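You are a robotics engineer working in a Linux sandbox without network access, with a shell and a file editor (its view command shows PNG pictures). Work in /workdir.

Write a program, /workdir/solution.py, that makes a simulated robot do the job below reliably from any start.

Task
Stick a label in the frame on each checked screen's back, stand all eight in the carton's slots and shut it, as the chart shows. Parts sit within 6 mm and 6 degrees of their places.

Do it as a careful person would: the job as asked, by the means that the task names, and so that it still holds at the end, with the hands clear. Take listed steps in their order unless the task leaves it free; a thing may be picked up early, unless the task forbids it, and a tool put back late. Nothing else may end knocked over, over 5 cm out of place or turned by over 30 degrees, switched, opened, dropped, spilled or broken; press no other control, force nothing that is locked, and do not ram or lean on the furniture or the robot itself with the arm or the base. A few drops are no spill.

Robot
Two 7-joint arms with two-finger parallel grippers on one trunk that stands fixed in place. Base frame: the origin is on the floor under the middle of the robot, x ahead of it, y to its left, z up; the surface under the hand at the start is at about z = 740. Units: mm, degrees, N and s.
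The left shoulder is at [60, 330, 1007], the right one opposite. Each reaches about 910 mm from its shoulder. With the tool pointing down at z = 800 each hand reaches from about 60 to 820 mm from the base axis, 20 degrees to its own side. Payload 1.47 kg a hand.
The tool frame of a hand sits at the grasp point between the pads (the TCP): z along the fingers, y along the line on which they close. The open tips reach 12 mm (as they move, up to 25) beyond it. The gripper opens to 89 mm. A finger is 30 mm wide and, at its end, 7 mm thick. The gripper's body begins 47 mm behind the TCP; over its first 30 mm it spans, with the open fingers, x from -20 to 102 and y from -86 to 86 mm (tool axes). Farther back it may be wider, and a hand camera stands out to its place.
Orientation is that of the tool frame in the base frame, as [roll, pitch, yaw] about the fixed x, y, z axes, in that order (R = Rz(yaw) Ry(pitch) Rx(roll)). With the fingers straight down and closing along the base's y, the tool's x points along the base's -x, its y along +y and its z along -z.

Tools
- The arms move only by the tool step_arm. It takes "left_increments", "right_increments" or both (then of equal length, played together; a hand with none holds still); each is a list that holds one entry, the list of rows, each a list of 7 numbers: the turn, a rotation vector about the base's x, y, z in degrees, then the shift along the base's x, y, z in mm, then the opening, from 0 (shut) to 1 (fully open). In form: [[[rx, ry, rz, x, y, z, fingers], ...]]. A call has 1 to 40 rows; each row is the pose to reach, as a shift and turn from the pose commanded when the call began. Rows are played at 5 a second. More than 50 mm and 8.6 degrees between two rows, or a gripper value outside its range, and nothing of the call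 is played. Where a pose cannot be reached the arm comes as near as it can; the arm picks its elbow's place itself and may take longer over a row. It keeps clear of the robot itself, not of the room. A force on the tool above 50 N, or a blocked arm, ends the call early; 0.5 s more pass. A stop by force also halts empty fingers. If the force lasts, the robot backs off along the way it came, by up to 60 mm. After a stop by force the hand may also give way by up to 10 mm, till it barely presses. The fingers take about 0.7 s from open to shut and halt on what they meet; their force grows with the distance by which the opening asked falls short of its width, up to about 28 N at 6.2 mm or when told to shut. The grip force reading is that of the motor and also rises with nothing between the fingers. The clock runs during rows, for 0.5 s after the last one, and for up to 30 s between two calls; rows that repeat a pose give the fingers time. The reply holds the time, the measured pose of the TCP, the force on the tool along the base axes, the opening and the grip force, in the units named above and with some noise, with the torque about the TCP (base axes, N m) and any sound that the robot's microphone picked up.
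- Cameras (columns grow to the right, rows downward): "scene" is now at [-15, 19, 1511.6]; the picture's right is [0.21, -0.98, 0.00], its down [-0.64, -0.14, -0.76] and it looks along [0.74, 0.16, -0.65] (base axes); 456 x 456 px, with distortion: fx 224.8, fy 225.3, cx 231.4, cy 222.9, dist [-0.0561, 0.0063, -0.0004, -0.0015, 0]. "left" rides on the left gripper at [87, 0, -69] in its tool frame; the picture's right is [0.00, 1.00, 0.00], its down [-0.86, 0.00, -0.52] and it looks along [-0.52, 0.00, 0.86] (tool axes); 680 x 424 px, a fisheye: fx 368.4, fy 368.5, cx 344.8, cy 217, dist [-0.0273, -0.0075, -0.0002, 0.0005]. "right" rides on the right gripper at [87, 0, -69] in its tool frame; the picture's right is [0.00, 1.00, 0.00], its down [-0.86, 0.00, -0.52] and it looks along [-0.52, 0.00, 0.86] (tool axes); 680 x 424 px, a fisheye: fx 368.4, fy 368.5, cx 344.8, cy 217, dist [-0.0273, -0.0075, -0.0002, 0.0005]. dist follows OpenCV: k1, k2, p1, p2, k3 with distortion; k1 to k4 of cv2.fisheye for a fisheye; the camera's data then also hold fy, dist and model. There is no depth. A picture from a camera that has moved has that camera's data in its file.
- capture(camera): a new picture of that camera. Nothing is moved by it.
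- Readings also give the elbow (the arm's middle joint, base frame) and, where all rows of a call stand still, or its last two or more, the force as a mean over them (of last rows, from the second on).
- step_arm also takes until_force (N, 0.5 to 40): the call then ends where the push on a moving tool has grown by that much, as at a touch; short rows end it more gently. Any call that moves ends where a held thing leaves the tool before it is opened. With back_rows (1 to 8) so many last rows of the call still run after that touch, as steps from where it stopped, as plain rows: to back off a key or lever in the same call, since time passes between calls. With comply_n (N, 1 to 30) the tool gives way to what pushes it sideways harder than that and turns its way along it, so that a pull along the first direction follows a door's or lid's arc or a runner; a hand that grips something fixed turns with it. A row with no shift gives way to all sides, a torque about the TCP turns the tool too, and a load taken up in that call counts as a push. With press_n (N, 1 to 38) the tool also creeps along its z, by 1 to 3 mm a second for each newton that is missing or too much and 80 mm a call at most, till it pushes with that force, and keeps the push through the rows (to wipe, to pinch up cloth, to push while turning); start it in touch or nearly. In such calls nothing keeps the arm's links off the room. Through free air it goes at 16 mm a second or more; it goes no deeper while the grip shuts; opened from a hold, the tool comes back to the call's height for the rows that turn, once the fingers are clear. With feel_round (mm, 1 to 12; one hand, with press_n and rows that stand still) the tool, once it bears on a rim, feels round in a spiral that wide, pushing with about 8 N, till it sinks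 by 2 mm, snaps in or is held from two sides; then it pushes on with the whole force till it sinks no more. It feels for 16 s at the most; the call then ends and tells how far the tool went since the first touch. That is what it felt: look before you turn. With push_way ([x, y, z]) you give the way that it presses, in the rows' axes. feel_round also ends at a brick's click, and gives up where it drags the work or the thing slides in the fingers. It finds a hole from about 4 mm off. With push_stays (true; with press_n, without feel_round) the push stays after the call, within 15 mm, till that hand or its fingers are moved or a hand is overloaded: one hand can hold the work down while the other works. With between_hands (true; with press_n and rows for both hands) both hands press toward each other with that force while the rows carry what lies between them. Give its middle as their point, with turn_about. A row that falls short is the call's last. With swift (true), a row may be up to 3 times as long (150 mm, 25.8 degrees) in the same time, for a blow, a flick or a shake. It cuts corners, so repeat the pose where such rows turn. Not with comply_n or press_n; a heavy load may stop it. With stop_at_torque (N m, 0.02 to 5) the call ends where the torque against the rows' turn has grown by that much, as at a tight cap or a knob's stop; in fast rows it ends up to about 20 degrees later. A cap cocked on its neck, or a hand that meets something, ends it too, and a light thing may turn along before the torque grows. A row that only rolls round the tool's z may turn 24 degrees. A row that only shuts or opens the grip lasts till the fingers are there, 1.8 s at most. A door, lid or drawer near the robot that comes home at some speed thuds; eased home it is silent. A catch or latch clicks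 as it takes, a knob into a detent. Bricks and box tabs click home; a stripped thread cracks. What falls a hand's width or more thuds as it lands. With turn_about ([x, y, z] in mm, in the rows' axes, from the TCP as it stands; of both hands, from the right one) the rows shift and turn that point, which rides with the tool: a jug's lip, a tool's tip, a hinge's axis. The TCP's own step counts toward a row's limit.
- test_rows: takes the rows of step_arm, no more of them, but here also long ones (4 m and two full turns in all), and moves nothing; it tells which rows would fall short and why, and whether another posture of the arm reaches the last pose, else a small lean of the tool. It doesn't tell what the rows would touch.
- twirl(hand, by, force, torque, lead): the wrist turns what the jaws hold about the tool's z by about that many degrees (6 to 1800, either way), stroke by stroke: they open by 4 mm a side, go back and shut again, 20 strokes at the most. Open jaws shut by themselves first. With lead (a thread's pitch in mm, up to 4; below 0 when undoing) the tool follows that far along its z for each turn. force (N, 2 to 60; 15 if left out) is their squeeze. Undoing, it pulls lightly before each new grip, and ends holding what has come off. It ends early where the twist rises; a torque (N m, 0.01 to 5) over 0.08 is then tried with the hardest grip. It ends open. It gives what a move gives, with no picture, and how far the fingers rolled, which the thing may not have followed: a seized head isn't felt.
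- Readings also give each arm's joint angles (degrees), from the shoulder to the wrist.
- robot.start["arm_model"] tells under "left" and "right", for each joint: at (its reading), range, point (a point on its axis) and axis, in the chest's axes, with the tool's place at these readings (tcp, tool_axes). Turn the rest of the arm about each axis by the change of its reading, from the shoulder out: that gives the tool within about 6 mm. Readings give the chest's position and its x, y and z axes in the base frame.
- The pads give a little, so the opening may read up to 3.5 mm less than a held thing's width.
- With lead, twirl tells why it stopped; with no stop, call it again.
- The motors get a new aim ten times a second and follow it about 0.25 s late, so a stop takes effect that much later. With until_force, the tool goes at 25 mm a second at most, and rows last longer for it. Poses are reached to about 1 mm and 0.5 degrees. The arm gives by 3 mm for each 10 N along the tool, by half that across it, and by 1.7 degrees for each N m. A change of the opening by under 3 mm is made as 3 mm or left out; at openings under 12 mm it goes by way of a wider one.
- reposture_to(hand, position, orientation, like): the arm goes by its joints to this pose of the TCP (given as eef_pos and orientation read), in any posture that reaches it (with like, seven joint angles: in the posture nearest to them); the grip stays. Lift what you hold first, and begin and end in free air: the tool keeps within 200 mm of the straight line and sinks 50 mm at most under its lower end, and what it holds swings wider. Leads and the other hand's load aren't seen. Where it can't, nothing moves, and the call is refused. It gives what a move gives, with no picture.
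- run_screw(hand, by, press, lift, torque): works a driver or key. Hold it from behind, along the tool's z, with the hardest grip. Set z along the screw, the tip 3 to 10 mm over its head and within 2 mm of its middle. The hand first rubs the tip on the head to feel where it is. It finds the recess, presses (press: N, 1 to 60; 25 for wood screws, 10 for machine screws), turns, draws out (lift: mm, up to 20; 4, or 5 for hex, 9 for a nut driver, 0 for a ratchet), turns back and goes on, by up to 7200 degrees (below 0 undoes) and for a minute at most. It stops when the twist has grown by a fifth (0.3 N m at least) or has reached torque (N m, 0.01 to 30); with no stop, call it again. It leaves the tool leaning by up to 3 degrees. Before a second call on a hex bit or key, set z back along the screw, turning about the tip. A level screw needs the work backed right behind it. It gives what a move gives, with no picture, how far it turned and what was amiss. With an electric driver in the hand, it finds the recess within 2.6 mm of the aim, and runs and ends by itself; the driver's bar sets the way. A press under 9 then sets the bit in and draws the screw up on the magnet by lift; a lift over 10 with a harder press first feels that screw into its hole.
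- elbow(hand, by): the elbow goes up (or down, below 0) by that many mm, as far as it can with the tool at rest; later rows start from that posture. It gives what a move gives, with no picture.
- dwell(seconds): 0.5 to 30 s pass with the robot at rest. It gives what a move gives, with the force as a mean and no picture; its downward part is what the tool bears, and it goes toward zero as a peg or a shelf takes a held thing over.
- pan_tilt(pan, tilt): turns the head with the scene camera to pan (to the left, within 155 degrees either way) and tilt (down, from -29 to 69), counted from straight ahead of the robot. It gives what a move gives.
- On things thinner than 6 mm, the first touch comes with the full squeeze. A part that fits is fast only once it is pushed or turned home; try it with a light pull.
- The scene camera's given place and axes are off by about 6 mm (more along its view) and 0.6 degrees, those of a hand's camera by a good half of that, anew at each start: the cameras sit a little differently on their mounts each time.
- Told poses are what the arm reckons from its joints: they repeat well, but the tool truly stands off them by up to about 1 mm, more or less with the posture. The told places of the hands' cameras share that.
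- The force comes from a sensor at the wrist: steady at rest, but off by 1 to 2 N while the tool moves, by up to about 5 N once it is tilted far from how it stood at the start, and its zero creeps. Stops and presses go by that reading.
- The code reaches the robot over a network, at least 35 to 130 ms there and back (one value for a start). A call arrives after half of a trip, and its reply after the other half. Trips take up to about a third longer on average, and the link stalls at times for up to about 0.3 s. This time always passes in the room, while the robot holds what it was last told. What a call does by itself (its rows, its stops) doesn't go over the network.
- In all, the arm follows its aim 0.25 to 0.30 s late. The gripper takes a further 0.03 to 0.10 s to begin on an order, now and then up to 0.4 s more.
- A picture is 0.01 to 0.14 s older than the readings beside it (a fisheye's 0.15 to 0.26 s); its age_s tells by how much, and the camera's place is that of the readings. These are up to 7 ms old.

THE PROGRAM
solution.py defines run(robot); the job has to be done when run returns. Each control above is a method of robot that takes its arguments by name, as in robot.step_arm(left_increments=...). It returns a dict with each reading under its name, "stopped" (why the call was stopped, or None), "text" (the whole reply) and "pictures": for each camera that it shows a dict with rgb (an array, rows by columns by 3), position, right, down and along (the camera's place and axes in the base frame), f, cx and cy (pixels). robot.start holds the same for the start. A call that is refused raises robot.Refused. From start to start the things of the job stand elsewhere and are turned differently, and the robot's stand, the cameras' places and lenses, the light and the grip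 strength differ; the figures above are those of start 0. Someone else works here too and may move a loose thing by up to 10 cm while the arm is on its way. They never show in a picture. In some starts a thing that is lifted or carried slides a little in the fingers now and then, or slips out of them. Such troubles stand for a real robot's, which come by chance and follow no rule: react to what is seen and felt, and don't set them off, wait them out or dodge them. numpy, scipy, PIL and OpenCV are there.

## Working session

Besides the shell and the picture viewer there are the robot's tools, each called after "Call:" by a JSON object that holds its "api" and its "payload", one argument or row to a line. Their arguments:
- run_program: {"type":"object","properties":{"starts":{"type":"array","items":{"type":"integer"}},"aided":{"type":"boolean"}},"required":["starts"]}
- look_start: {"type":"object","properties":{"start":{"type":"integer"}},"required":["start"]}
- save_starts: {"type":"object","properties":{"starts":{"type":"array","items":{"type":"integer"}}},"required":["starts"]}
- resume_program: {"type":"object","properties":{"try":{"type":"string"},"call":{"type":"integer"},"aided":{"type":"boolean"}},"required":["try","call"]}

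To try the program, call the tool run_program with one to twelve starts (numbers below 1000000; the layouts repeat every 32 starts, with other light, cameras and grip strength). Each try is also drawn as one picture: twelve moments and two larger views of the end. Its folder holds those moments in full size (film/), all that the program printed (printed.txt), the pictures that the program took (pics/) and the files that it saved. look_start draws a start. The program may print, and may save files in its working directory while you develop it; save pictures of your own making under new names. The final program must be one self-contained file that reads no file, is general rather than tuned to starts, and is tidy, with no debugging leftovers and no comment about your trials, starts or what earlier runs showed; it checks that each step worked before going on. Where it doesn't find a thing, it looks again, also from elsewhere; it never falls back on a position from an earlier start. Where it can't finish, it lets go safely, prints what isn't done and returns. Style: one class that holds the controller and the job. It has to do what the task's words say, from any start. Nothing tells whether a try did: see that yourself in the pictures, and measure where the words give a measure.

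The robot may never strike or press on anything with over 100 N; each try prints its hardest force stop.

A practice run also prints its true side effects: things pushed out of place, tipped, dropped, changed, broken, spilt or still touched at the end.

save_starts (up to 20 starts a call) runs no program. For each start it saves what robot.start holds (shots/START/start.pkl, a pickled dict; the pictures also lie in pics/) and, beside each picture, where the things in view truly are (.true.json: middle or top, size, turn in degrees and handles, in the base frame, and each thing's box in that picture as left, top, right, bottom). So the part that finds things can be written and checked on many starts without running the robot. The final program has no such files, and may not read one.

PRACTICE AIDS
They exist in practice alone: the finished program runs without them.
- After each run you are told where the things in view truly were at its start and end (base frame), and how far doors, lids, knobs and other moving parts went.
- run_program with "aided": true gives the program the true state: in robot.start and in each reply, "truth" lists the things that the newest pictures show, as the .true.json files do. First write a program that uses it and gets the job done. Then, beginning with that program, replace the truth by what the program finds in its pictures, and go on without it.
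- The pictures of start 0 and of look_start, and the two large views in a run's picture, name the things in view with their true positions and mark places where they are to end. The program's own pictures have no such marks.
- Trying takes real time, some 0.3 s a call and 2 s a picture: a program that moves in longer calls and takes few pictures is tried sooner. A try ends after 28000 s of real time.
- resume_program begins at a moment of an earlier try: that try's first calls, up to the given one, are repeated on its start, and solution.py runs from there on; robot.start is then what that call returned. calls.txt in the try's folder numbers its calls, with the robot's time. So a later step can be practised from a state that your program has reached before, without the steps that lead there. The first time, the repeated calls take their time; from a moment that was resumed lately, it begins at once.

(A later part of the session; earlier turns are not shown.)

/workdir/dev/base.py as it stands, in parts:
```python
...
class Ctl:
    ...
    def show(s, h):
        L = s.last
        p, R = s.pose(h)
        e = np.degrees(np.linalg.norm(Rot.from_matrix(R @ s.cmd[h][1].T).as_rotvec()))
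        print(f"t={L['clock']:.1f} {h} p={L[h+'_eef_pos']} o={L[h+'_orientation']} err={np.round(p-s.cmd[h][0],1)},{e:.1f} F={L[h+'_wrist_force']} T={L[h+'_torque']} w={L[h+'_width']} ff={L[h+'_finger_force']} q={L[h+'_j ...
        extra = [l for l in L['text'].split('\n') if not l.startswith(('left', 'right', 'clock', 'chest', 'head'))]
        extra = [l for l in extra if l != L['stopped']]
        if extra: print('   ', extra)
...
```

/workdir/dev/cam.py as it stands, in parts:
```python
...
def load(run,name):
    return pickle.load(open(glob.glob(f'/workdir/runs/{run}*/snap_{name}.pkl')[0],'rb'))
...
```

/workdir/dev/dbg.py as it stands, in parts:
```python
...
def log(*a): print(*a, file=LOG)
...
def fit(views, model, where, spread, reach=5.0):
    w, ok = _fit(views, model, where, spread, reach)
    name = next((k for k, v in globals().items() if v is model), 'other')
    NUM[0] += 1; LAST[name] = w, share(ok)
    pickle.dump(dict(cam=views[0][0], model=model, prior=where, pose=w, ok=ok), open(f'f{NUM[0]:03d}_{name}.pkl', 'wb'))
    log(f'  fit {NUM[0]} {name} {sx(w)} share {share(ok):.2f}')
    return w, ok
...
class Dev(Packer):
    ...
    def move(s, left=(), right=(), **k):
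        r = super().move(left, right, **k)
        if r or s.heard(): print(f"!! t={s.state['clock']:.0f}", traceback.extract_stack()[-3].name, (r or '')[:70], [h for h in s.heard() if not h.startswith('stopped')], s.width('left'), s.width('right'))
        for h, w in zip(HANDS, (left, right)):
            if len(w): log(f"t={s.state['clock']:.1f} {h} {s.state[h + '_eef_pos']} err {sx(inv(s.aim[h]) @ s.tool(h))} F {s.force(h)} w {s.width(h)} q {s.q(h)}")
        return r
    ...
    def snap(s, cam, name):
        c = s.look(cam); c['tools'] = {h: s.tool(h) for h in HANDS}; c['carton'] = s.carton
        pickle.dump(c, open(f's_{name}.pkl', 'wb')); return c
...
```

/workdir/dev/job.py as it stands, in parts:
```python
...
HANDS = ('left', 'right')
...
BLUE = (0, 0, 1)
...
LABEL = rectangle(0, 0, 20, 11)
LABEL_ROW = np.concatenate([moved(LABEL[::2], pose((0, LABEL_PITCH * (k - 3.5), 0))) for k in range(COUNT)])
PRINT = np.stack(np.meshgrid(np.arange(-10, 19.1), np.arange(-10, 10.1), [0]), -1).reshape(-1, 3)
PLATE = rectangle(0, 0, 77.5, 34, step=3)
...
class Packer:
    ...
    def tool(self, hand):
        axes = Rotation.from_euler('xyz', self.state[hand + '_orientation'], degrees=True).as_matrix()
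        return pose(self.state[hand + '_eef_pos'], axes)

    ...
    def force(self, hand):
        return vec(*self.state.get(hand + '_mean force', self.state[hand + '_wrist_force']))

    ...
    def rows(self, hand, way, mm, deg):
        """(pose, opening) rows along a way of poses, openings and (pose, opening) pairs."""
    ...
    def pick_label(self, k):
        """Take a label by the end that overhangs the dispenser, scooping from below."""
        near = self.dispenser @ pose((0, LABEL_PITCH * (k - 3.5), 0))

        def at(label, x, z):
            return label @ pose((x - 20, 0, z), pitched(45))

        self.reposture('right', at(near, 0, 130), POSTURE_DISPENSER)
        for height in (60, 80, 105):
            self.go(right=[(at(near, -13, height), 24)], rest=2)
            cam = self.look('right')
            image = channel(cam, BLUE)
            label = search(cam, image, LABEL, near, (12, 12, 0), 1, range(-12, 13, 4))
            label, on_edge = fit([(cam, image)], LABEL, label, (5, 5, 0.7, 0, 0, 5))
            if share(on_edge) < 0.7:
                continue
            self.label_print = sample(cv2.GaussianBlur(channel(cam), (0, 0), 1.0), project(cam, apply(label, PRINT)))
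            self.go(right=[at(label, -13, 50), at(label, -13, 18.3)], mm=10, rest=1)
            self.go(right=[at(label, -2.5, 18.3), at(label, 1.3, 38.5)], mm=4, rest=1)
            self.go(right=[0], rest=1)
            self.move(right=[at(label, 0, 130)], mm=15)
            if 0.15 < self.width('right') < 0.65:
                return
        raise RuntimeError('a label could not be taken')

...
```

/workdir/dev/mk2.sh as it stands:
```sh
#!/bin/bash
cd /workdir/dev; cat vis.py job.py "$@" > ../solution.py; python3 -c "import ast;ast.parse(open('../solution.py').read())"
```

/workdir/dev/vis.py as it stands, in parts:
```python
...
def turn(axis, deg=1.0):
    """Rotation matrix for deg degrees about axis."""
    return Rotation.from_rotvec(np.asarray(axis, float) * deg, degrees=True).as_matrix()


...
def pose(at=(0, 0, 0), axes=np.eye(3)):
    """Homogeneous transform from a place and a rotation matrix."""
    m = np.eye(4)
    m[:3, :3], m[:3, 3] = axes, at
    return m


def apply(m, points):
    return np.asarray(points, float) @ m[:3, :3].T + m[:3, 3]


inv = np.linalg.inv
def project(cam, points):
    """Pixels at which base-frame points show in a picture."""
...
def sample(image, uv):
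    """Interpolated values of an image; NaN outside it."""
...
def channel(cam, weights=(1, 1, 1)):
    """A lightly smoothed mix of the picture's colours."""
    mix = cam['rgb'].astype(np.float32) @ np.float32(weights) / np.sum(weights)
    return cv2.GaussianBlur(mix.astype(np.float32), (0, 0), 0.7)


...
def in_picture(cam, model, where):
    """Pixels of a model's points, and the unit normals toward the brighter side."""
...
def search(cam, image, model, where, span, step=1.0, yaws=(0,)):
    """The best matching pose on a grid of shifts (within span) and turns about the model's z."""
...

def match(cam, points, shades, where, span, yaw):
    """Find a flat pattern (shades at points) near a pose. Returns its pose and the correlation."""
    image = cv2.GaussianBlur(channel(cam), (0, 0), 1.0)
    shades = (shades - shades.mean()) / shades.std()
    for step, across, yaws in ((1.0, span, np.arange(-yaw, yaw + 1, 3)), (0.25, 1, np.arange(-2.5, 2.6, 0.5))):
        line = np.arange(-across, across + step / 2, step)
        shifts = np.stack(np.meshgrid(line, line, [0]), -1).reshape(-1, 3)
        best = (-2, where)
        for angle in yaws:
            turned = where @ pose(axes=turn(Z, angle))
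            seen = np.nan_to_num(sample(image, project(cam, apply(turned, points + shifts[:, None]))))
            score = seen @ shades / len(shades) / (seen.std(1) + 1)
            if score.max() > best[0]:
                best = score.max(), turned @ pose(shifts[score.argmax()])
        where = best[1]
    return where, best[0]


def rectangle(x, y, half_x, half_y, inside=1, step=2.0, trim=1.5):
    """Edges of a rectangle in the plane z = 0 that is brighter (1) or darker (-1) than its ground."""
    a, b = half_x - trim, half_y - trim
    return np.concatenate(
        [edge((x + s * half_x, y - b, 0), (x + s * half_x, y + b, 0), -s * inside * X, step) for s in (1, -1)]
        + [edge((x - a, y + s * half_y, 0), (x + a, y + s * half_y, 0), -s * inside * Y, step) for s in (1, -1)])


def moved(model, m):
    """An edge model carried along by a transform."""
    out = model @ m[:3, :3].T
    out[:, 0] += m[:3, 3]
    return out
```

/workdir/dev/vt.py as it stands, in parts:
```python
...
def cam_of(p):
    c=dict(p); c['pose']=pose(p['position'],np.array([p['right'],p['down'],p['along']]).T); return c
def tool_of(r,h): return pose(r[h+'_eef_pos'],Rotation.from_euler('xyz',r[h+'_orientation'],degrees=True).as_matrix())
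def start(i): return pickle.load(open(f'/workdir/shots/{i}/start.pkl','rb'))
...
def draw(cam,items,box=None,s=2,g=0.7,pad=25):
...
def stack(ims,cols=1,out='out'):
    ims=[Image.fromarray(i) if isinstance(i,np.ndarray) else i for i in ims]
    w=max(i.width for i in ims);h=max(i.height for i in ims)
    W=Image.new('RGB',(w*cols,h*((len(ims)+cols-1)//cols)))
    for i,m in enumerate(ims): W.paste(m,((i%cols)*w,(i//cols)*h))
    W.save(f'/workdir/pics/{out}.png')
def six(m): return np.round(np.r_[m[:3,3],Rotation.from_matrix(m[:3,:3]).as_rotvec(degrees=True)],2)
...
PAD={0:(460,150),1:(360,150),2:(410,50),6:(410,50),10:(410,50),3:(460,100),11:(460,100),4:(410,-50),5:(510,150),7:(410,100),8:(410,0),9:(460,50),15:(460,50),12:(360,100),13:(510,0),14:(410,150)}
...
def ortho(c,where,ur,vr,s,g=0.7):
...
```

```bash
cd /workdir; cut -c1-170 runs/022_start0/log.txt; tail -8 runs/022_start13/log.txt | cut -c1-170
```

```text
  fit 1 MAT [467.7 151.7 740 0 0 0.1] share 0.98
t=1.6 left [455.7, 371.9, 1023.0] err [-0.1 0.3 0 0 0 0.2] F [ 0.77  0.24 -0.1 ] w 88.7 q [74, -42, -60, 121, -36, 84, -155]
  fit 2 other [453 371.4 1029.7 0.2 180 -0.1] share 0.98
  fit 3 MAT [460.5 150 740 0 0 0] share 0.91
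  fit 4 RACK_ROW [561.6 428.4 781.4 0 0 0] share 0.77
t=3.4 right [425.8, -79.8, 1055.2] err [-0.3 0.2 0.3 0.1 -0.1 0.1] F [ 0.5   0.37 -0.04] w 88.7 q [46, -7, -10, 110, -2, 77, -144]
  fit 5 other [424.7 -78.9 1054.5 -0.3 179.9 -0.5] share 1.00
  fit 6 MAT [457.4 149.1 740 0 0 -0.2] share 0.91
  fit 7 LABEL_ROW [534 -140.2 812.6 0 0 -0.1] share 1.00
t=5.1 left [455.5, 371.8, 1023.0] err [0.1 0.2 0 0 0 0.2] F [ 0.04 -0.25  0.1 ] w 16.4 q [74, -42, -60, 121, -36, 84, -155]
t=5.1 right [425.9, -79.8, 1055.4] err [-0.4 0.2 0.1 0.1 -0.1 0.2] F [-0.12  0.07  0.02] w 23.6 q [46, -7, -10, 110, -2, 77, -144]
t=8.6 repost right [72, -35, -63, 150, -98, 31, -5]
t=10.1 right [500.8, -252.1, 872.6] err [0.1 0 0 0 0 0] F [ 0.13  0.   -0.51] w 23.6 q [84, -30, -78, 151, -119, 29, 16]
  fit 8 LABEL [540.5 -256.3 812.9 0 0 -0.8] share 0.70
t=11.5 right [501.9, -251.9, 892.7] err [0.3 0.9 0.7 0 0 0] F [-0.12 -0.06  0.18] w 23.6 q [78, -30, -72, 152, -113, 28, 10]
  fit 9 LABEL [540.3 -256 813.1 0 0 -0.3] share 0.96
t=14.1 right [507.5, -255.6, 831.1] err [0.2 -0.1 0.4 0 0.2 -0.2] F [-0.1 -0.1  0. ] w 23.6 q [98, -32, -94, 150, -131, 33, 24]
t=16.7 right [522.4, -255.9, 851.5] err [0 0.5 0.7 0 0.2 -0.2] F [0.  0.1 0.1] w 23.6 q [96, -30, -92, 147, -125, 30, 20]
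t=18.2 right [522.3, -255.8, 851.5] err [0.1 0.4 0.6 0 0.2 -0.2] F [0.   0.04 0.06] w 0.4 q [96, -30, -92, 147, -125, 30, 20]
t=20.2 right [521.0, -256.0, 943.1] err [-0.1 0.5 0.5 0.1 0.2 -0.1] F [0. 0. 0.] w 0.4 q [70, -31, -63, 148, -97, 27, -5]
t=22.5 repost left [4, -1, -16, 112, 0, 68, -102]
t=24.5 left [391.0, 418.3, 881.6] err [0 0.6 -0.2 -0.1 -0.1 -0.1] F [ 0.06 -0.12 -0.71] w 16.4 q [-1, -18, -14, 150, -6, 48, -100]
  fit 10 SCREEN_TOP [453.8 430.1 781.5 69.2 -68.9 -69.3] share 0.82
t=26.1 left [456.1, 390.2, 853.0] err [-0.1 -0.4 0.7 0.1 0 0.3] F [ 0.2 -0.3 -0.4] w 16.4 q [3, -3, -12, 141, -1, 42, -98]
t=27.8 left [455.4, 390.3, 828.0] err [-0.2 0.3 0.7 0.2 0 0.3] F [ 0.   0.  -0.4] w 16.4 q [3, 0, -12, 142, 0, 38, -98]
t=29.0 left [455.3, 390.3, 828.0] err [-0.2 0.4 0.7 0.2 0 0.3] F [ 0.1  -0.04 -0.34] w 2.9 q [3, 0, -12, 142, 0, 38, -98]
t=31.1 left [455.3, 389.9, 927.9] err [0.2 0.4 0.8 0.2 0 0.3] F [ 0.5  0.1 -0.8] w 2.9 q [3, -11, -11, 135, -3, 56, -96]
t=33.0 repost right [112, -42, -48, 140, -78, 72, 6]
t=38.0 left [469.9, -20.1, 927.8] err [-0.1 -0.7 -0.6 0 0.2 0.2] F [-0.8 -2.1 -0.3] w 2.9 q [5, 22, 11, 130, 102, 79, -63]
t=40.3 right [454.5, -58.0, 1013.1] err [0.7 -0.5 0.4 0 0.1 -0.2] F [ 0.02 -0.01  0.02] w 0.4 q [137, -43, -79, 106, -42, 86, -24]
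  match 11 [0.4 2.7 0 0 0 -0.5] score 0.62
  fit 12 SCREEN [431.1 -66.2 929.9 0 -0.1 0] share 0.77
t=42.9 right [411.4, -60.5, 994.5] err [0.5 0 -0.4 0.1 0.2 -0.1] F [-0.3  0.3  0.1] w 0.4 q [109, -39, -50, 145, -81, 66, 11]
t=44.7 right [412.2, -61.0, 968.9] err [0 -0.1 0.7 0.1 0.1 -0.2] F [ 0.  -0.1  0.2] w 0.4 q [109, -36, -53, 147, -84, 63, 14]
t=46.0 right [412.2, -61.0, 969.0] err [0 0 0.7 0.1 0.1 -0.2] F [ 0.03 -0.04  0.17] w 14.0 q [109, -36, -53, 147, -84, 63, 14]
t=51.4 right [417.7, -60.7, 954.9] err [0.3 -0.6 0.3 0 0.2 -0.1] F [-0.18 -0.31  2.12] w 14.0 q [131, -43, -78, 120, -43, 75, -20]
t=53.2 right [418.6, -58.7, 953.7] err [-0.7 0.5 -1.6 -0.1 0.2 -0.1] F [-0.75 -2.01  3.63] w 13.7 q [132, -42, -78, 120, -43, 75, -20]
t=54.7 right [418.6, -58.0, 952.8] err [0 0.5 -2 -0.2 0.2 -0.1] F [-0.81 -2.67  5.18] w 14.0 q [132, -42, -79, 120, -43, 75, -20]
t=56.1 right [418.6, -58.0, 952.8] err [0 0.5 -2.8 -0.2 0.2 -0.1] F [-0.81 -2.69  5.22] w 14.0 q [132, -42, -79, 120, -43, 75, -20]
t=57.6 right [418.9, -58.2, 952.5] err [-0.2 0.8 -3.3 -0.2 0.3 -0.1] F [-0.79 -2.58  6.69] w 14.0 q [132, -42, -79, 120, -43, 75, -20]
t=58.6 right [418.1, -58.3, 964.1] err [-0.3 0 0.1 -0.1 0.3 -0.1] F [-0.1  0.   0.2] w 14.0 q [131, -42, -77, 119, -42, 77, -20]
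t=60.1 right [455.0, -59.0, 1013.4] err [-0.3 0 0.1 -0.2 0.3 -0.2] F [ 0.04 -0.26  0.25] w 14.0 q [136, -41, -80, 106, -40, 84, -26]
  fit 13 SCREEN [431.6 -66.7 930.7 0.1 -0.3 0.2] share 0.68
  match 14 [-3 0.5 0 0 0 -1] score 0.94
t=62.9 right [431.0, -198.7, 1019.8] err [1.3 1 0.2 0.3 0.1 -0.2] F [0.  0.1 0. ] w 14.0 q [106, -52, -61, 121, -44, 91, -32]
t=66.5 left [487.1, 125.7, 1009.4] err [-0.7 0.2 0.6 0.1 0.2 0.3] F [ 0.  -0.3 -0.9] w 2.9 q [17, -1, 8, 111, 0, 70, -65]
t=68.0 left [524.6, 160.7, 963.9] err [-0.8 -0.1 0.2 0.1 0.3 0.2] F [ 0.63  0.18 -0.63] w 2.9 q [14, 5, 6, 112, 0, 63, -70]
  fit 15 CARTON [606.4 151 822.1 0 0 -0.1] share 0.90
t=69.9 left [659.1, 112.9, 914.6] err [-0.4 -0.3 0.7 0.1 0.2 0.1] F [ 0.4  0.  -0.3] w 2.9 q [16, 36, 6, 76, -3, 68, -68]
t=74.0 left [659.1, 112.9, 838.9] err [0 0 0 0 0 0] F [-0.6  0.2  0.7] w 2.9 q [16, 40, 6, 82, -4, 58, -68]
  fit 21 SCREEN [430.1 -65.8 929.7 -0.2 0.3 -0.1] share 0.76
  match 22 [4.3 0.5 0 0 0 -1] score 0.88
t=131.8 right [430.3, -280.0, 1020.5] err [-0.5 0.3 -0.5 -0.2 0.4 -0.2] F [ 0.2  0.1 -0.4] w 14.4 q [94, -59, -57, 124, -46, 95, -40]
t=136.0 left [514.8, 49.7, 1010.6] err [0.6 -1.1 -0.6 -0.1 0 -0.1] F [-0.2 -0.1 -0.4] w 2.8 q [27, 11, 6, 96, -1, 73, -58]
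t=137.4 left [577.6, 10.7, 1012.8] err [-0.2 -0.2 0.2 -0.2 0.1 -0.1] F [ 0.26 -0.16  0.01] w 2.8 q [28, 28, 6, 72, -2, 80, -57]
  fit 23 CARTON [657.5 1.4 821.7 0 0 0] share 0.96
t=140.1 left [695.2, -29.5, 912.2] err [1 -0.2 -0.5 -0.2 0.1 -0.2] F [-0.8 -0.6  0.1] w 2.8 q [16, 51, 13, 56, 14, 64, -72]
t=144.2 left [694.6, -29.6, 835.5] err [0 0 0 0 0 0] F [-0.6 -0.6  0.9] w 2.8 q [16, 55, 14, 62, 14, 55, -75]
```

```bash
cd /workdir; cat > dev/show.py <<'E'
import sys; sys.path.insert(0,'/workdir/dev')
from vt import *
# usage: show.py cols width run:num ...
cols,W=int(sys.argv[1]),int(sys.argv[2]); ims=[]
for a in sys.argv[3:]:
    run,nums=a.split(':')
    for n in nums.split(','):
        f=glob.glob(f'/workdir/runs/{run}/f{int(n):03d}_*.pkl')[0]; d=pickle.load(open(f,'rb'))
        if 'model' in d: it=(d['model'],d['pose'],d['ok']); pad=25
        else: it=(rectangle(0,0,20,11),d['pose']); pad=45
        P=project(d['cam'],apply(it[1],it[0][:,0])); ext=np.minimum(np.ptp(P,axis=0)+2*pad,(680,424))
        im=draw(d['cam'],[it],s=min(W/ext[0],W*.65/ext[1]),pad=pad); ImageDraw.Draw(im).text((3,3),run+' '+f.split('/')[-1][:-4],fill=(255,255,0)); ims.append(im)
stack(ims,cols)
E
ls runs/022_start0 | grep ^f0 | tr '\n' ' '; python3 dev/show.py 3 540 022_start0:9,10,11,13,14 022_start13:15
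```

```text
f001_MAT.pkl f002_other.pkl f003_MAT.pkl f004_RACK_ROW.pkl f005_other.pkl f006_MAT.pkl f007_LABEL_ROW.pkl f008_LABEL.pkl f009_LABEL.pkl f010_SCREEN_TOP.pkl f011_match.pkl f012_SCREEN.pkl f013_SCREEN.pkl f014_match.pkl f015_CARTON.pkl 
```

View /workdir/pics/out.png

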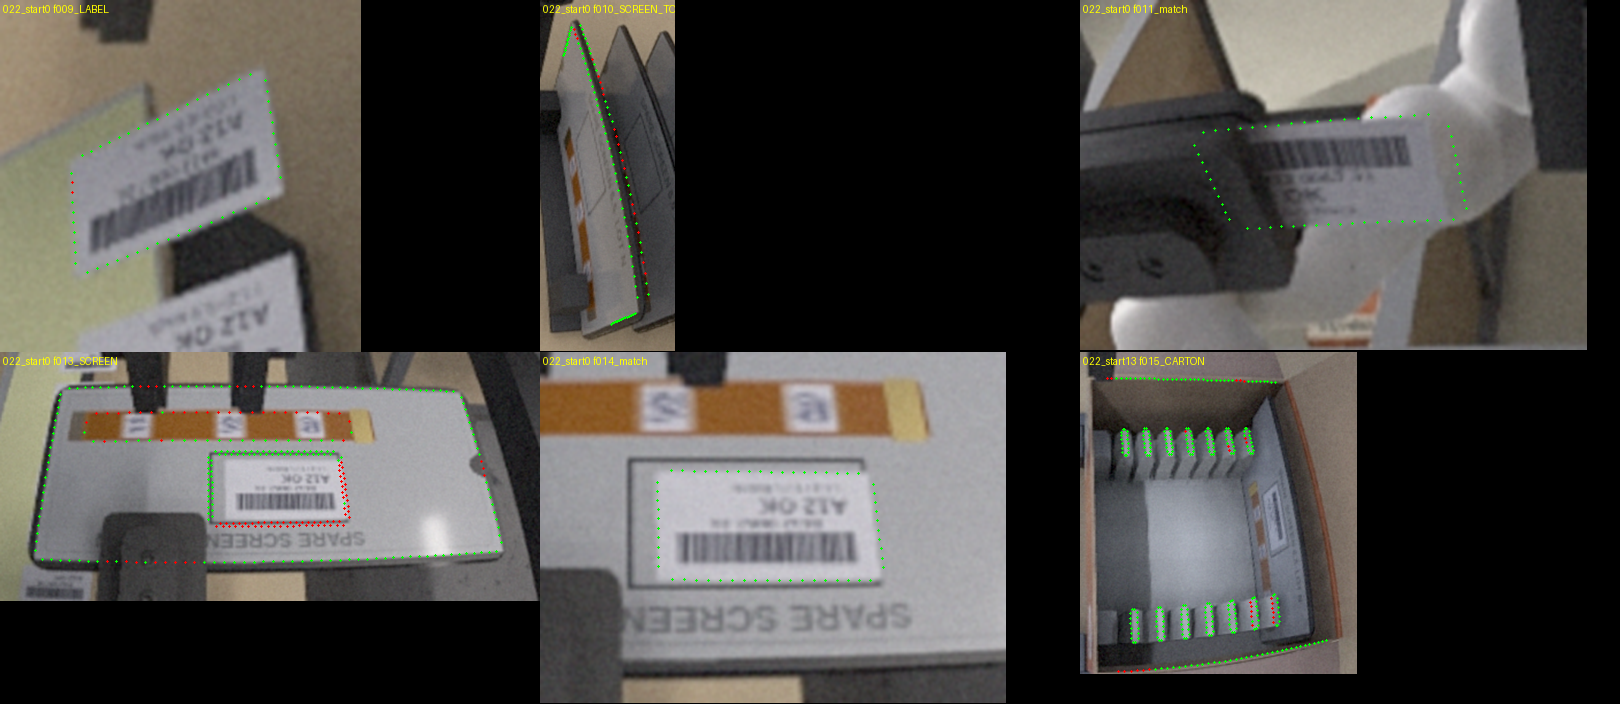

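```bash
cd /workdir; cat >> dev/vt.py <<'E'
def F(run,n): return pickle.load(open(glob.glob(f'/workdir/runs/{run}/f{n:03d}_*.pkl')[0],'rb'))
exec(open('/workdir/dev/job.py').read())
E
cat > /tmp/c.py <<'E'
import sys; sys.path.insert(0,'/workdir/dev')
from vt import *
px,py=PAD[0]; w0=pose((px+77,py-290,815.5))
ROW=np.concatenate([moved(LABEL, pose((0, 32*(k-3.5), 0))) for k in range(8)])
for n in (7,8,9):
    c=F('022_start0',n)['cam']; im=channel(c,BLUE)
    w=search(c,im,ROW,w0,(6,6,0))
    for sp in ((5,5,5,0,0,2),(5,5,5,2,2,2)):
        w1,ok=fit([(c,im)],ROW,w,sp); print(n,six(inv(w0)@w1),np.nanmean(ok).round(2),np.isfinite(ok).sum())
    if n>7:
      for k in range(5):
        w0k=w0@pose((0,32*(k-3.5),0)); w=search(c,im,LABEL,w0k,(6,6,0)); w1,ok=fit([(c,im)],LABEL,w,(5,5,5,0,0,2));w2,ok2=fit([(c,im)],LABEL,w,(5,5,0,0,0,2)); print('   ',k,six(inv(w0k)@w1),np.nanmean(ok).round(2),six(inv(w0k)@w2),np.nanmean(ok2).round(2))
E
python3 /tmp/c.py
```

```text
7 [-2.84 -0.25 -3.22  0.    0.   -0.08] 1.0 448
7 [-2.83 -0.34 -3.22  0.24 -0.7   0.09] 1.0 448
8 [ 2.37 -3.03 -0.49  0.    0.   -0.13] 0.97 194
8 [ 2.72 -3.15 -0.94  0.01 -0.93 -0.07] 0.96 194
    0 [ 1.56 -2.11  0.32  0.    0.   -0.37] 0.93 [ 1.8  -2.35  0.    0.    0.   -0.4 ] 0.95
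    1 [ 1.39 -2.43  0.56  0.    0.   -0.16] 1.0 [ 1.83 -2.72  0.    0.    0.   -0.21] 1.0
    2 [ 1.69 -2.92  0.19  0.    0.   -0.12] 1.0 [ 1.87 -2.96  0.    0.    0.   -0.12] 1.0
    3 [ 1.83 -3.2   0.18  0.    0.    0.16] 1.0 [ 2.   -3.2   0.    0.    0.    0.17] 1.0
    4 [-6. -6.  0.  0.  0.  0.] nan [-6. -6.  0.  0.  0.  0.] nan
9 [ 2.56 -3.1  -0.76  0.    0.   -0.12] 0.99 197
9 [ 2.58 -3.16 -0.66  0.18 -0.53 -0.05] 0.99 197
    0 [ 1.83 -2.37  0.03  0.    0.   -0.15] 1.0 [ 1.86 -2.4   0.    0.    0.   -0.2 ] 0.98
    1 [ 1.66 -2.59  0.34  0.    0.   -0.16] 1.0 [ 1.86 -2.74  0.    0.    0.   -0.22] 1.0
    2 [ 1.72 -2.92  0.45  0.    0.   -0.05] 1.0 [ 2.   -2.99  0.    0.    0.   -0.04] 1.0
    3 [ 2.   -3.28  0.21  0.    0.    0.14] 1.0 [ 2.11 -3.28  0.    0.    0.    0.14] 1.0
    4 [-6. -6.  0.  0.  0.  0.] nan [-6. -6.  0.  0.  0.  0.] nan/tmp/c.py:12: RuntimeWarning: Mean of empty slice
  w0k=w0@pose((0,32*(k-3.5),0)); w=search(c,im,LABEL,w0k,(6,6,0)); w1,ok=fit([(c,im)],LABEL,w,(5,5,5,0,0,2));w2,ok2=fit([(c,im)],LABEL,w,(5,5,0,0,0,2)); print('   ',k,six(inv(w0k)@w1),np.nanmean(ok).round(2),six(inv(w0k)@w2),np.nanmean(ok2).round(2))
```

```bash
cd /workdir; cat > dev/bun.py <<'E'
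import sys; sys.path.insert(0,'/workdir/dev')
from vt import *
from scipy.optimize import least_squares
def obs(c,im,model,w,sp,tag):
    w,ok=fit([(c,im)],model,w,sp); uv,n=in_picture(c,model,w); off=np.arange(-2.5,2.51,.25)
    pr=np.nan_to_num(sample(im,uv[:,None]+n[:,None]*off[:,None])); g=np.maximum(pr[:,2:]-pr[:,:-2],0)**3
    e=(g*off[1:-1]).sum(1)/(g.sum(1)+1e-9); k=ok==1
    return dict(c=c,P=model[k,0],uv=(uv+n*e[:,None])[k],n=n[k],tag=tag)
def nominal(c):
    c=dict(c); c['pose']=pose(c['position'],np.array([c['right'],c['down'],c['along']]).T); return c
def solve(O,free,sig=(4,4,4,.5,.5,.5,.01,.02,.01)):
    sig=np.array(sig)*free
    def res(x,split=False):
        y=x*sig; R=[]
        for o in O:
            c=nominal(o['c']); c['pose']=c['pose']@pose(y[:3],turn(y[3:6])); c['f']*=1+y[6]; c['fy']*=1+y[6]+y[8]; c['dist']=[c['dist'][0]+y[7],*c['dist'][1:]]
            R.append(np.sum((project(c,apply(o['true'],o['P']))-o['uv'])*o['n'],1))
        return R if split else np.r_[np.concatenate(R)/.5,x]
    x=least_squares(res,np.zeros(9)).x
    print('  ',np.round(x*sig,3),{o['tag']:round(float(np.sqrt(np.mean(r**2))),2) for o,r in zip(O,res(x,True))})
E
cat > /tmp/c.py <<'E'
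import sys; sys.path.insert(0,'/workdir/dev')
from bun import *
ROW=np.concatenate([moved(LABEL, pose((0, 32*(k-3.5), 0))) for k in range(8)])
for st in (0,13):
    px,py=PAD[st]; w0=pose((px+77,py-290,815.5)); O=[]; run=f'022_start{st}'
    d=F(run,5); o=obs(nominal(d['cam']),channel(d['cam']),d['model'],d['pose'],(4,4,4,1,1,1),'fing'); 
    s=start(st); c0=cam_of(s['pictures']['right']); mount=inv(tool_of(s,'right'))@c0['pose']; print(st,c0['cx'],c0['cy'],c0['dist'],six(mount))
    o['true']=nominal(d['cam'])['pose']@inv(mount); O.append(o)
    for n in (7,8):
        c=F(run,n)['cam']; im=channel(c,BLUE); o=obs(c,im,ROW,search(c,im,ROW,w0,(6,6,0)),(5,5,5,2,2,2),n); o['true']=w0; O.append(o)
    for free in ([1,1,1,1,1,1,0,0,0],[1,1,1,1,1,1,1,0,0],[1,1,1,1,1,1,1,1,0],[1]*9):
        solve(O,np.array(free))
    print('  no fingers'); solve(O[1:],np.array([1,1,1,1,1,1,0,0,0])); solve(O[1:],np.array([1,1,1,1,1,1,1,0,0]))
    print('  fingers only'); solve(O[:1],np.array([1,1,1,1,1,1,0,0,0]))
E
python3 /tmp/c.py
```

```text
0 344.8 217.0 [-0.0273 -0.0075 -0.0002  0.0005] [ 86.77  -0.85 -69.75 -24.36 -24.41  87.51]
   [-2.47  -2.194 -2.644 -0.965  0.331 -0.024  0.     0.     0.   ] {'fing': 4.0, 7: 0.71, 8: 1.82}
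   [-2.519 -2.177 -2.258 -0.96   0.351 -0.024 -0.002  0.     0.   ] {'fing': 3.97, 7: 0.73, 8: 1.83}
   [-2.46  -2.191 -2.835 -0.958  0.342 -0.03  -0.005  0.031  0.   ] {'fing': 3.91, 7: 0.76, 8: 1.83}
   [-2.576 -1.993  0.401 -0.992  0.342 -0.121 -0.009  0.03  -0.039] {'fing': 1.5, 7: 0.82, 8: 1.25}
  no fingers
   [-2.99  -4.141 -3.099 -1.419  0.445  0.189  0.     0.     0.   ] {7: 0.49, 8: 0.6}
   [-2.841 -4.067 -4.106 -1.408  0.399  0.169  0.005  0.     0.   ] {7: 0.46, 8: 0.59}
  fingers only
   [-0.777  1.65  -0.167  0.246 -0.123  0.407  0.     0.     0.   ] {'fing': 0.23}
13 344.8 217.0 [-0.0273 -0.0075 -0.0002  0.0005] [ 87.1   -0.42 -69.6  -24.43 -24.36  87.61]
   [ 1.289 -5.166  4.638 -0.463  0.05  -0.025  0.     0.     0.   ] {'fing': 1.23, 7: 0.5, 8: 0.64}
   [ 1.22  -5.14   5.119 -0.451  0.08  -0.024 -0.003  0.     0.   ] {'fing': 1.19, 7: 0.5, 8: 0.65}
   [ 1.235 -5.133  4.874 -0.449  0.078 -0.025 -0.004  0.012  0.   ] {'fing': 1.12, 7: 0.51, 8: 0.67}
   [ 1.158 -5.092  5.968 -0.446  0.081 -0.055 -0.004  0.002 -0.012] {'fing': 0.37, 7: 0.56, 8: 0.41}
  no fingers
   [ 1.361 -5.394  3.984 -0.529  0.061 -0.005  0.     0.     0.   ] {7: 0.48, 8: 0.37}
   [ 1.403 -5.384  3.75  -0.529  0.048 -0.01   0.001  0.     0.   ] {7: 0.48, 8: 0.37}
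  fingers only
   [ 1.327 -3.306  5.137  0.35   0.027 -0.047  0.     0.     0.   ] {'fing': 0.28}
```

```bash
cd /workdir; cat > /tmp/c.py <<'E'
import sys; sys.path.insert(0,'/workdir/dev')
from bun import *
for st in (0,13,12):
    s=start(st)
    for h in HANDS: print(st,h,six(inv(tool_of(s,h))@cam_of(s['pictures'][h])['pose']))
for h,names in (('left',['calL','carton','rack0','held0','over0','in0']),('right',['calR','lab0','lab3','frame0','done0'])):
    for n in names:
        c=snap('017_start13',n); print(h,n,six(inv(tool_of(c['readings'],h))@c['pose']),c['age_s'])
E
python3 /tmp/c.py
```

```text
0 left [ 87.1    0.45 -69.1  -24.38 -24.34  87.51]
0 right [ 86.77  -0.85 -69.75 -24.36 -24.41  87.51]
13 left [ 86.5    0.3  -69.3  -24.43 -24.35  87.56]
13 right [ 87.1   -0.42 -69.6  -24.43 -24.36  87.61]
12 left [ 86.58   0.4  -69.35 -24.35 -24.35  87.55]
12 right [ 87.5    0.25 -69.8  -24.41 -24.3   87.49]
left calL [ 86.5    0.4  -69.2  -24.42 -24.36  87.57] 0.181
left carton [ 86.2    0.12 -69.5  -24.45 -24.34  87.59] 0.184
left rack0 [ 86.2   -0.18 -69.3  -24.42 -24.42  87.62] 0.193
left held0 [ 87.04   0.11 -69.53 -24.38 -24.51  87.53] 0.185
left over0 [ 86.29   0.02 -69.11 -24.41 -24.38  87.57] 0.186
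left in0 [ 86.68  -0.25 -69.45 -24.48 -24.43  87.54] 0.21
right calR [ 87.1   -0.35 -69.6  -24.41 -24.39  87.56] 0.19
right lab0 [ 86.23  -0.3  -70.01 -24.43 -24.38  87.6 ] 0.173
right lab3 [ 85.72  -0.09 -70.08 -24.41 -24.39  87.64] 0.18
right frame0 [ 86.     0.19 -69.93 -24.37 -24.39  87.59] 0.185
right done0 [ 86.48  -0.57 -69.85 -24.39 -24.38  87.56] 0.182
```

```bash
cd /workdir; tail -3 runs/022_start0/calls.txt; cat > dev/x1.py <<'E'
def run(robot):
    s = Dev(robot); s.opening['left'] = 0
    top = s.aim['left']
    for dx, dy in ((0, 0), (-1.5, 0), (1.5, 0)):
        s.move(left=[pose((dx, dy, 0)) @ top], rest=2); out = []
        for h in (50, 42, 36, 30, 24, 20, 16, 12):
            r = s.move(left=[pose((dx, dy, h - 90)) @ top], mm=5, rest=3)
            out.append((h, np.round(s.force('left'), 1).tolist()))
        print(dx, out)
        s.move(left=[pose((dx, dy, 0)) @ top], mm=10, rest=2)
    for f in (4, 4, 6):
        s.move(left=[top], mm=10, rest=2)
        r = s.move(left=[pose((0, 0, -78)) @ top], mm=5, until_force=f)
        print(f, r, s.tool('left')[2, 3] - top[2, 3] + 90)
E
dev/mk2.sh dbg.py x1.py
```

```text
42 68.0 s capture
43 69.9 s step_arm
44 74.0 s step_arm
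```

Call:
{"api": "resume_program", "payload": {
  "try": "022_start0",
  "call": 43,
  "aided": true
}}

```text
start 0: the program ran to its end; ended at 142 s after 36 calls; force stops 0; side effects: lcd is still touched; lcd carton is still touched; lcd carton lid is still touched; picture: runs/023_start0/film.png
truly, at the start (base frame, mm): checked screen middle [455.0, 430.0, 783.0], turned 0.0 degrees; stock label middle [537.0, -28.0, 815.0], turned -90.0 degrees; checked screen middle [485.0, 430.0, 783.0], turned 0.0 degrees; stock label middle [537.0, -60.0, 815.0], turned -90.0 degrees; checked screen middle [515.0, 430.0, 783.0], turned 0.0 degrees; stock label middle [537.0, -92.0, 815.0], turned -90.0 degrees; checked screen middle [545.0, 430.0, 783.0], turned 0.0 degrees; stock label middle [537.0, -124.0, 815.0], turned -90.0 degrees; checked screen middle [575.0, 430.0, 783.0], turned 0.0 degrees; stock label middle [537.0, -156.0, 815.0], turned -90.0 degrees; checked screen middle [605.0, 430.0, 783.0], turned 0.0 degrees; stock label middle [537.0, -188.0, 815.0], turned -90.0 degrees; checked screen middle [635.0, 430.0, 783.0], turned 0.0 degrees; stock label middle [537.0, -220.0, 815.0], turned -90.0 degrees; checked screen middle [665.0, 430.0, 783.0], turned 0.0 degrees; stock label middle [537.0, -252.0, 815.0], turned -90.0 degrees
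truly, at the end (base frame, mm): checked screen middle [660.0, 153.0, 794.0], turned -41.0 degrees; stock label middle [537.0, -28.0, 815.0], turned -90.0 degrees; checked screen middle [485.0, 430.0, 783.0], turned 0.0 degrees; stock label middle [537.0, -60.0, 815.0], turned -90.0 degrees; checked screen middle [515.0, 430.0, 783.0], turned 0.0 degrees; stock label middle [537.0, -92.0, 815.0], turned -90.0 degrees; checked screen middle [545.0, 430.0, 783.0], turned 0.0 degrees; stock label middle [537.0, -124.0, 815.0], turned -90.0 degrees; checked screen middle [575.0, 430.0, 783.0], turned 0.0 degrees; stock label middle [537.0, -156.0, 815.0], turned -90.0 degrees; checked screen middle [605.0, 430.0, 783.0], turned 0.0 degrees; stock label middle [537.0, -188.0, 815.0], turned -90.0 degrees; checked screen middle [635.0, 430.0, 783.0], turned 0.0 degrees; stock label middle [537.0, -220.0, 815.0], turned -90.0 degrees; checked screen middle [665.0, 430.0, 783.0], turned 0.0 degrees; stock label middle [658.0, 155.0, 803.0], turned 24.0 degrees
0 [(50, [0.3, 0.0, -0.6]), (42, [0.2, -0.0, -0.4]), (36, [0.2, 0.1, -0.6]), (30, [0.2, -0.1, -0.7]), (24, [0.0, -0.1, -0.3]), (20, [0.2, -0.0, -0.4]), (16, [0.3, -0.2, -0.5]), (12, [-0.3, 0.3, 2.8])]
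-1.5 [(50, [0.4, 0.1, -0.3]), (42, [0.2, -0.1, -0.6]), (36, [0.3, -0.3, -0.6]), (30, [0.3, -0.0, -0.5]), (24, [0.2, -0.1, -0.4]), (20, [0.2, -0.2, -0.7]), (16, [0.4, 0.2, -0.0]), (12, [-0.2, 0.3, 2.8])]
1.5 [(50, [0.2, -0.2, -0.6]), (42, [0.2, -0.2, -0.5]), (36, [0.0, -0.0, -0.3]), (30, [0.3, -0.2, -0.4]), (24, [0.6, -0.0, -0.6]), (20, [0.5, -0.2, -0.6]), (16, [-0.3, -0.0, -0.3]), (12, [-0.4, 0.0, 2.6])]
4 None 14.299999999999955
!! t=135 <module> stopped in row 16 (left hand): the force on the tool changed by as muc [] 2.9 14.0
4 stopped in row 16 (left hand): the force on the tool changed by as much as was asked; the commanded pose now lies on the row's line, as far along as the tool got 14.399999999999977
6 None 14.399999999999977
```

```bash
cd /workdir; python3 - <<'E'
s=open('dev/vis.py').read()
a=s.index('def match('); b=s.index('def rectangle(')
s=s[:a]+'''def pattern(cam, points):
    """The print on a grid of points (rows, columns), free of shading along the rows."""
    shades = np.log(np.nan_to_num(sample(channel(cam), project(cam, points))) + 10)
    shades -= shades.mean(-2, keepdims=True)
    return shades / (shades.std((-2, -1), keepdims=True) + 0.005)


def match(cam, points, wanted, where, span, yaw):
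    """Find a flat pattern near a pose. Returns its pose and the correlation."""
    for step, across, yaws in ((1.0, span, np.arange(-yaw, yaw + 1, 3)), (0.25, 1, np.arange(-2.5, 2.6, 0.5))):
        line = np.arange(-across, across + step / 2, step)
        shifts = np.stack(np.meshgrid(line, line, [0]), -1).reshape(-1, 3)
        best = (-2, where)
        for angle in yaws:
            turned = where @ pose(axes=turn(Z, angle))
            score = (pattern(cam, apply(turned, points + shifts[:, None, None])) * wanted).mean((1, 2))
            if score.max() > best[0]:
                best = score.max(), turned @ pose(shifts[score.argmax()])
        where = best[1]
    return where, best[0]


'''+s[b:]
open('dev/vis.py','w').write(s)
s=open('dev/job.py').read()
s=s.replace("PRINT = np.stack(np.meshgrid(np.arange(-10, 19.1), np.arange(-10, 10.1), [0]), -1).reshape(-1, 3)","PRINT = np.stack(np.meshgrid(np.arange(-6, 19.1, 0.5), np.arange(-10, 10.1), [0]), -1)[:, :, 0]")
s=s.replace("sample(cv2.GaussianBlur(channel(cam), (0, 0), 1.0), project(cam, apply(label, PRINT)))","pattern(cam, apply(label, PRINT))")
open('dev/job.py','w').write(s)
E
ls runs/022_start13 | grep ^f0 | tr '\n' ' '; cat > /tmp/c.py <<'E'
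import sys; sys.path.insert(0,'/workdir/dev')
from vt import *
import time
ims=[]
for run,l,ms in (('022_start0',9,(11,14)),('022_start13',8,(10,13)),('022_start13',17,(19,22))):
    d=F(run,l); pat=pattern(d['cam'],apply(d['pose'],PRINT))
    for n in ms:
        m=F(run,n); t=time.time(); w,sc=match(m['cam'],PRINT,pat,m['prior'],7,18); print(run,n,six(inv(m['prior'])@w),round(sc,2),round(time.time()-t,2))
        ims.append(ortho(m['cam'],w@pose(axes=np.array([X,-Y,-Z]).T),(-26,26),(-16,16),9))
stack(ims,2)
E
python3 /tmp/c.py
```

```text
f001_MAT.pkl f002_other.pkl f003_MAT.pkl f004_RACK_ROW.pkl f005_other.pkl f006_MAT.pkl f007_LABEL_ROW.pkl f008_LABEL.pkl f009_SCREEN_TOP.pkl f010_match.pkl f011_SCREEN.pkl f012_SCREEN.pkl f013_match.pkl f014_CARTON.pkl f015_CARTON.pkl f016_SCREEN_TOP.pkl f017_LABEL.pkl f018_SCREEN_TOP.pkl f019_match.pkl f020_SCREEN.pkl f021_SCREEN.pkl f022_match.pkl f023_CARTON.pkl 022_start0 11 [-3.11  2.67  0.    0.   -0.   -3.  ] 0.93 0.34
022_start0 14 [-2.99  0.5   0.    0.   -0.   -1.  ] 0.93 0.31
022_start13 10 [-1.25  0.06 -0.    0.    0.   -1.5 ] 0.94 0.31
022_start13 13 [-1.5   0.01  0.    0.   -0.   -1.5 ] 0.94 0.31
022_start13 19 [-0.5   1.75  0.   -0.   -0.   -0.5 ] 0.93 0.33
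022_start13 22 [ 4.29  0.54  0.   -0.   -0.   -0.5 ] 0.93 0.33
```

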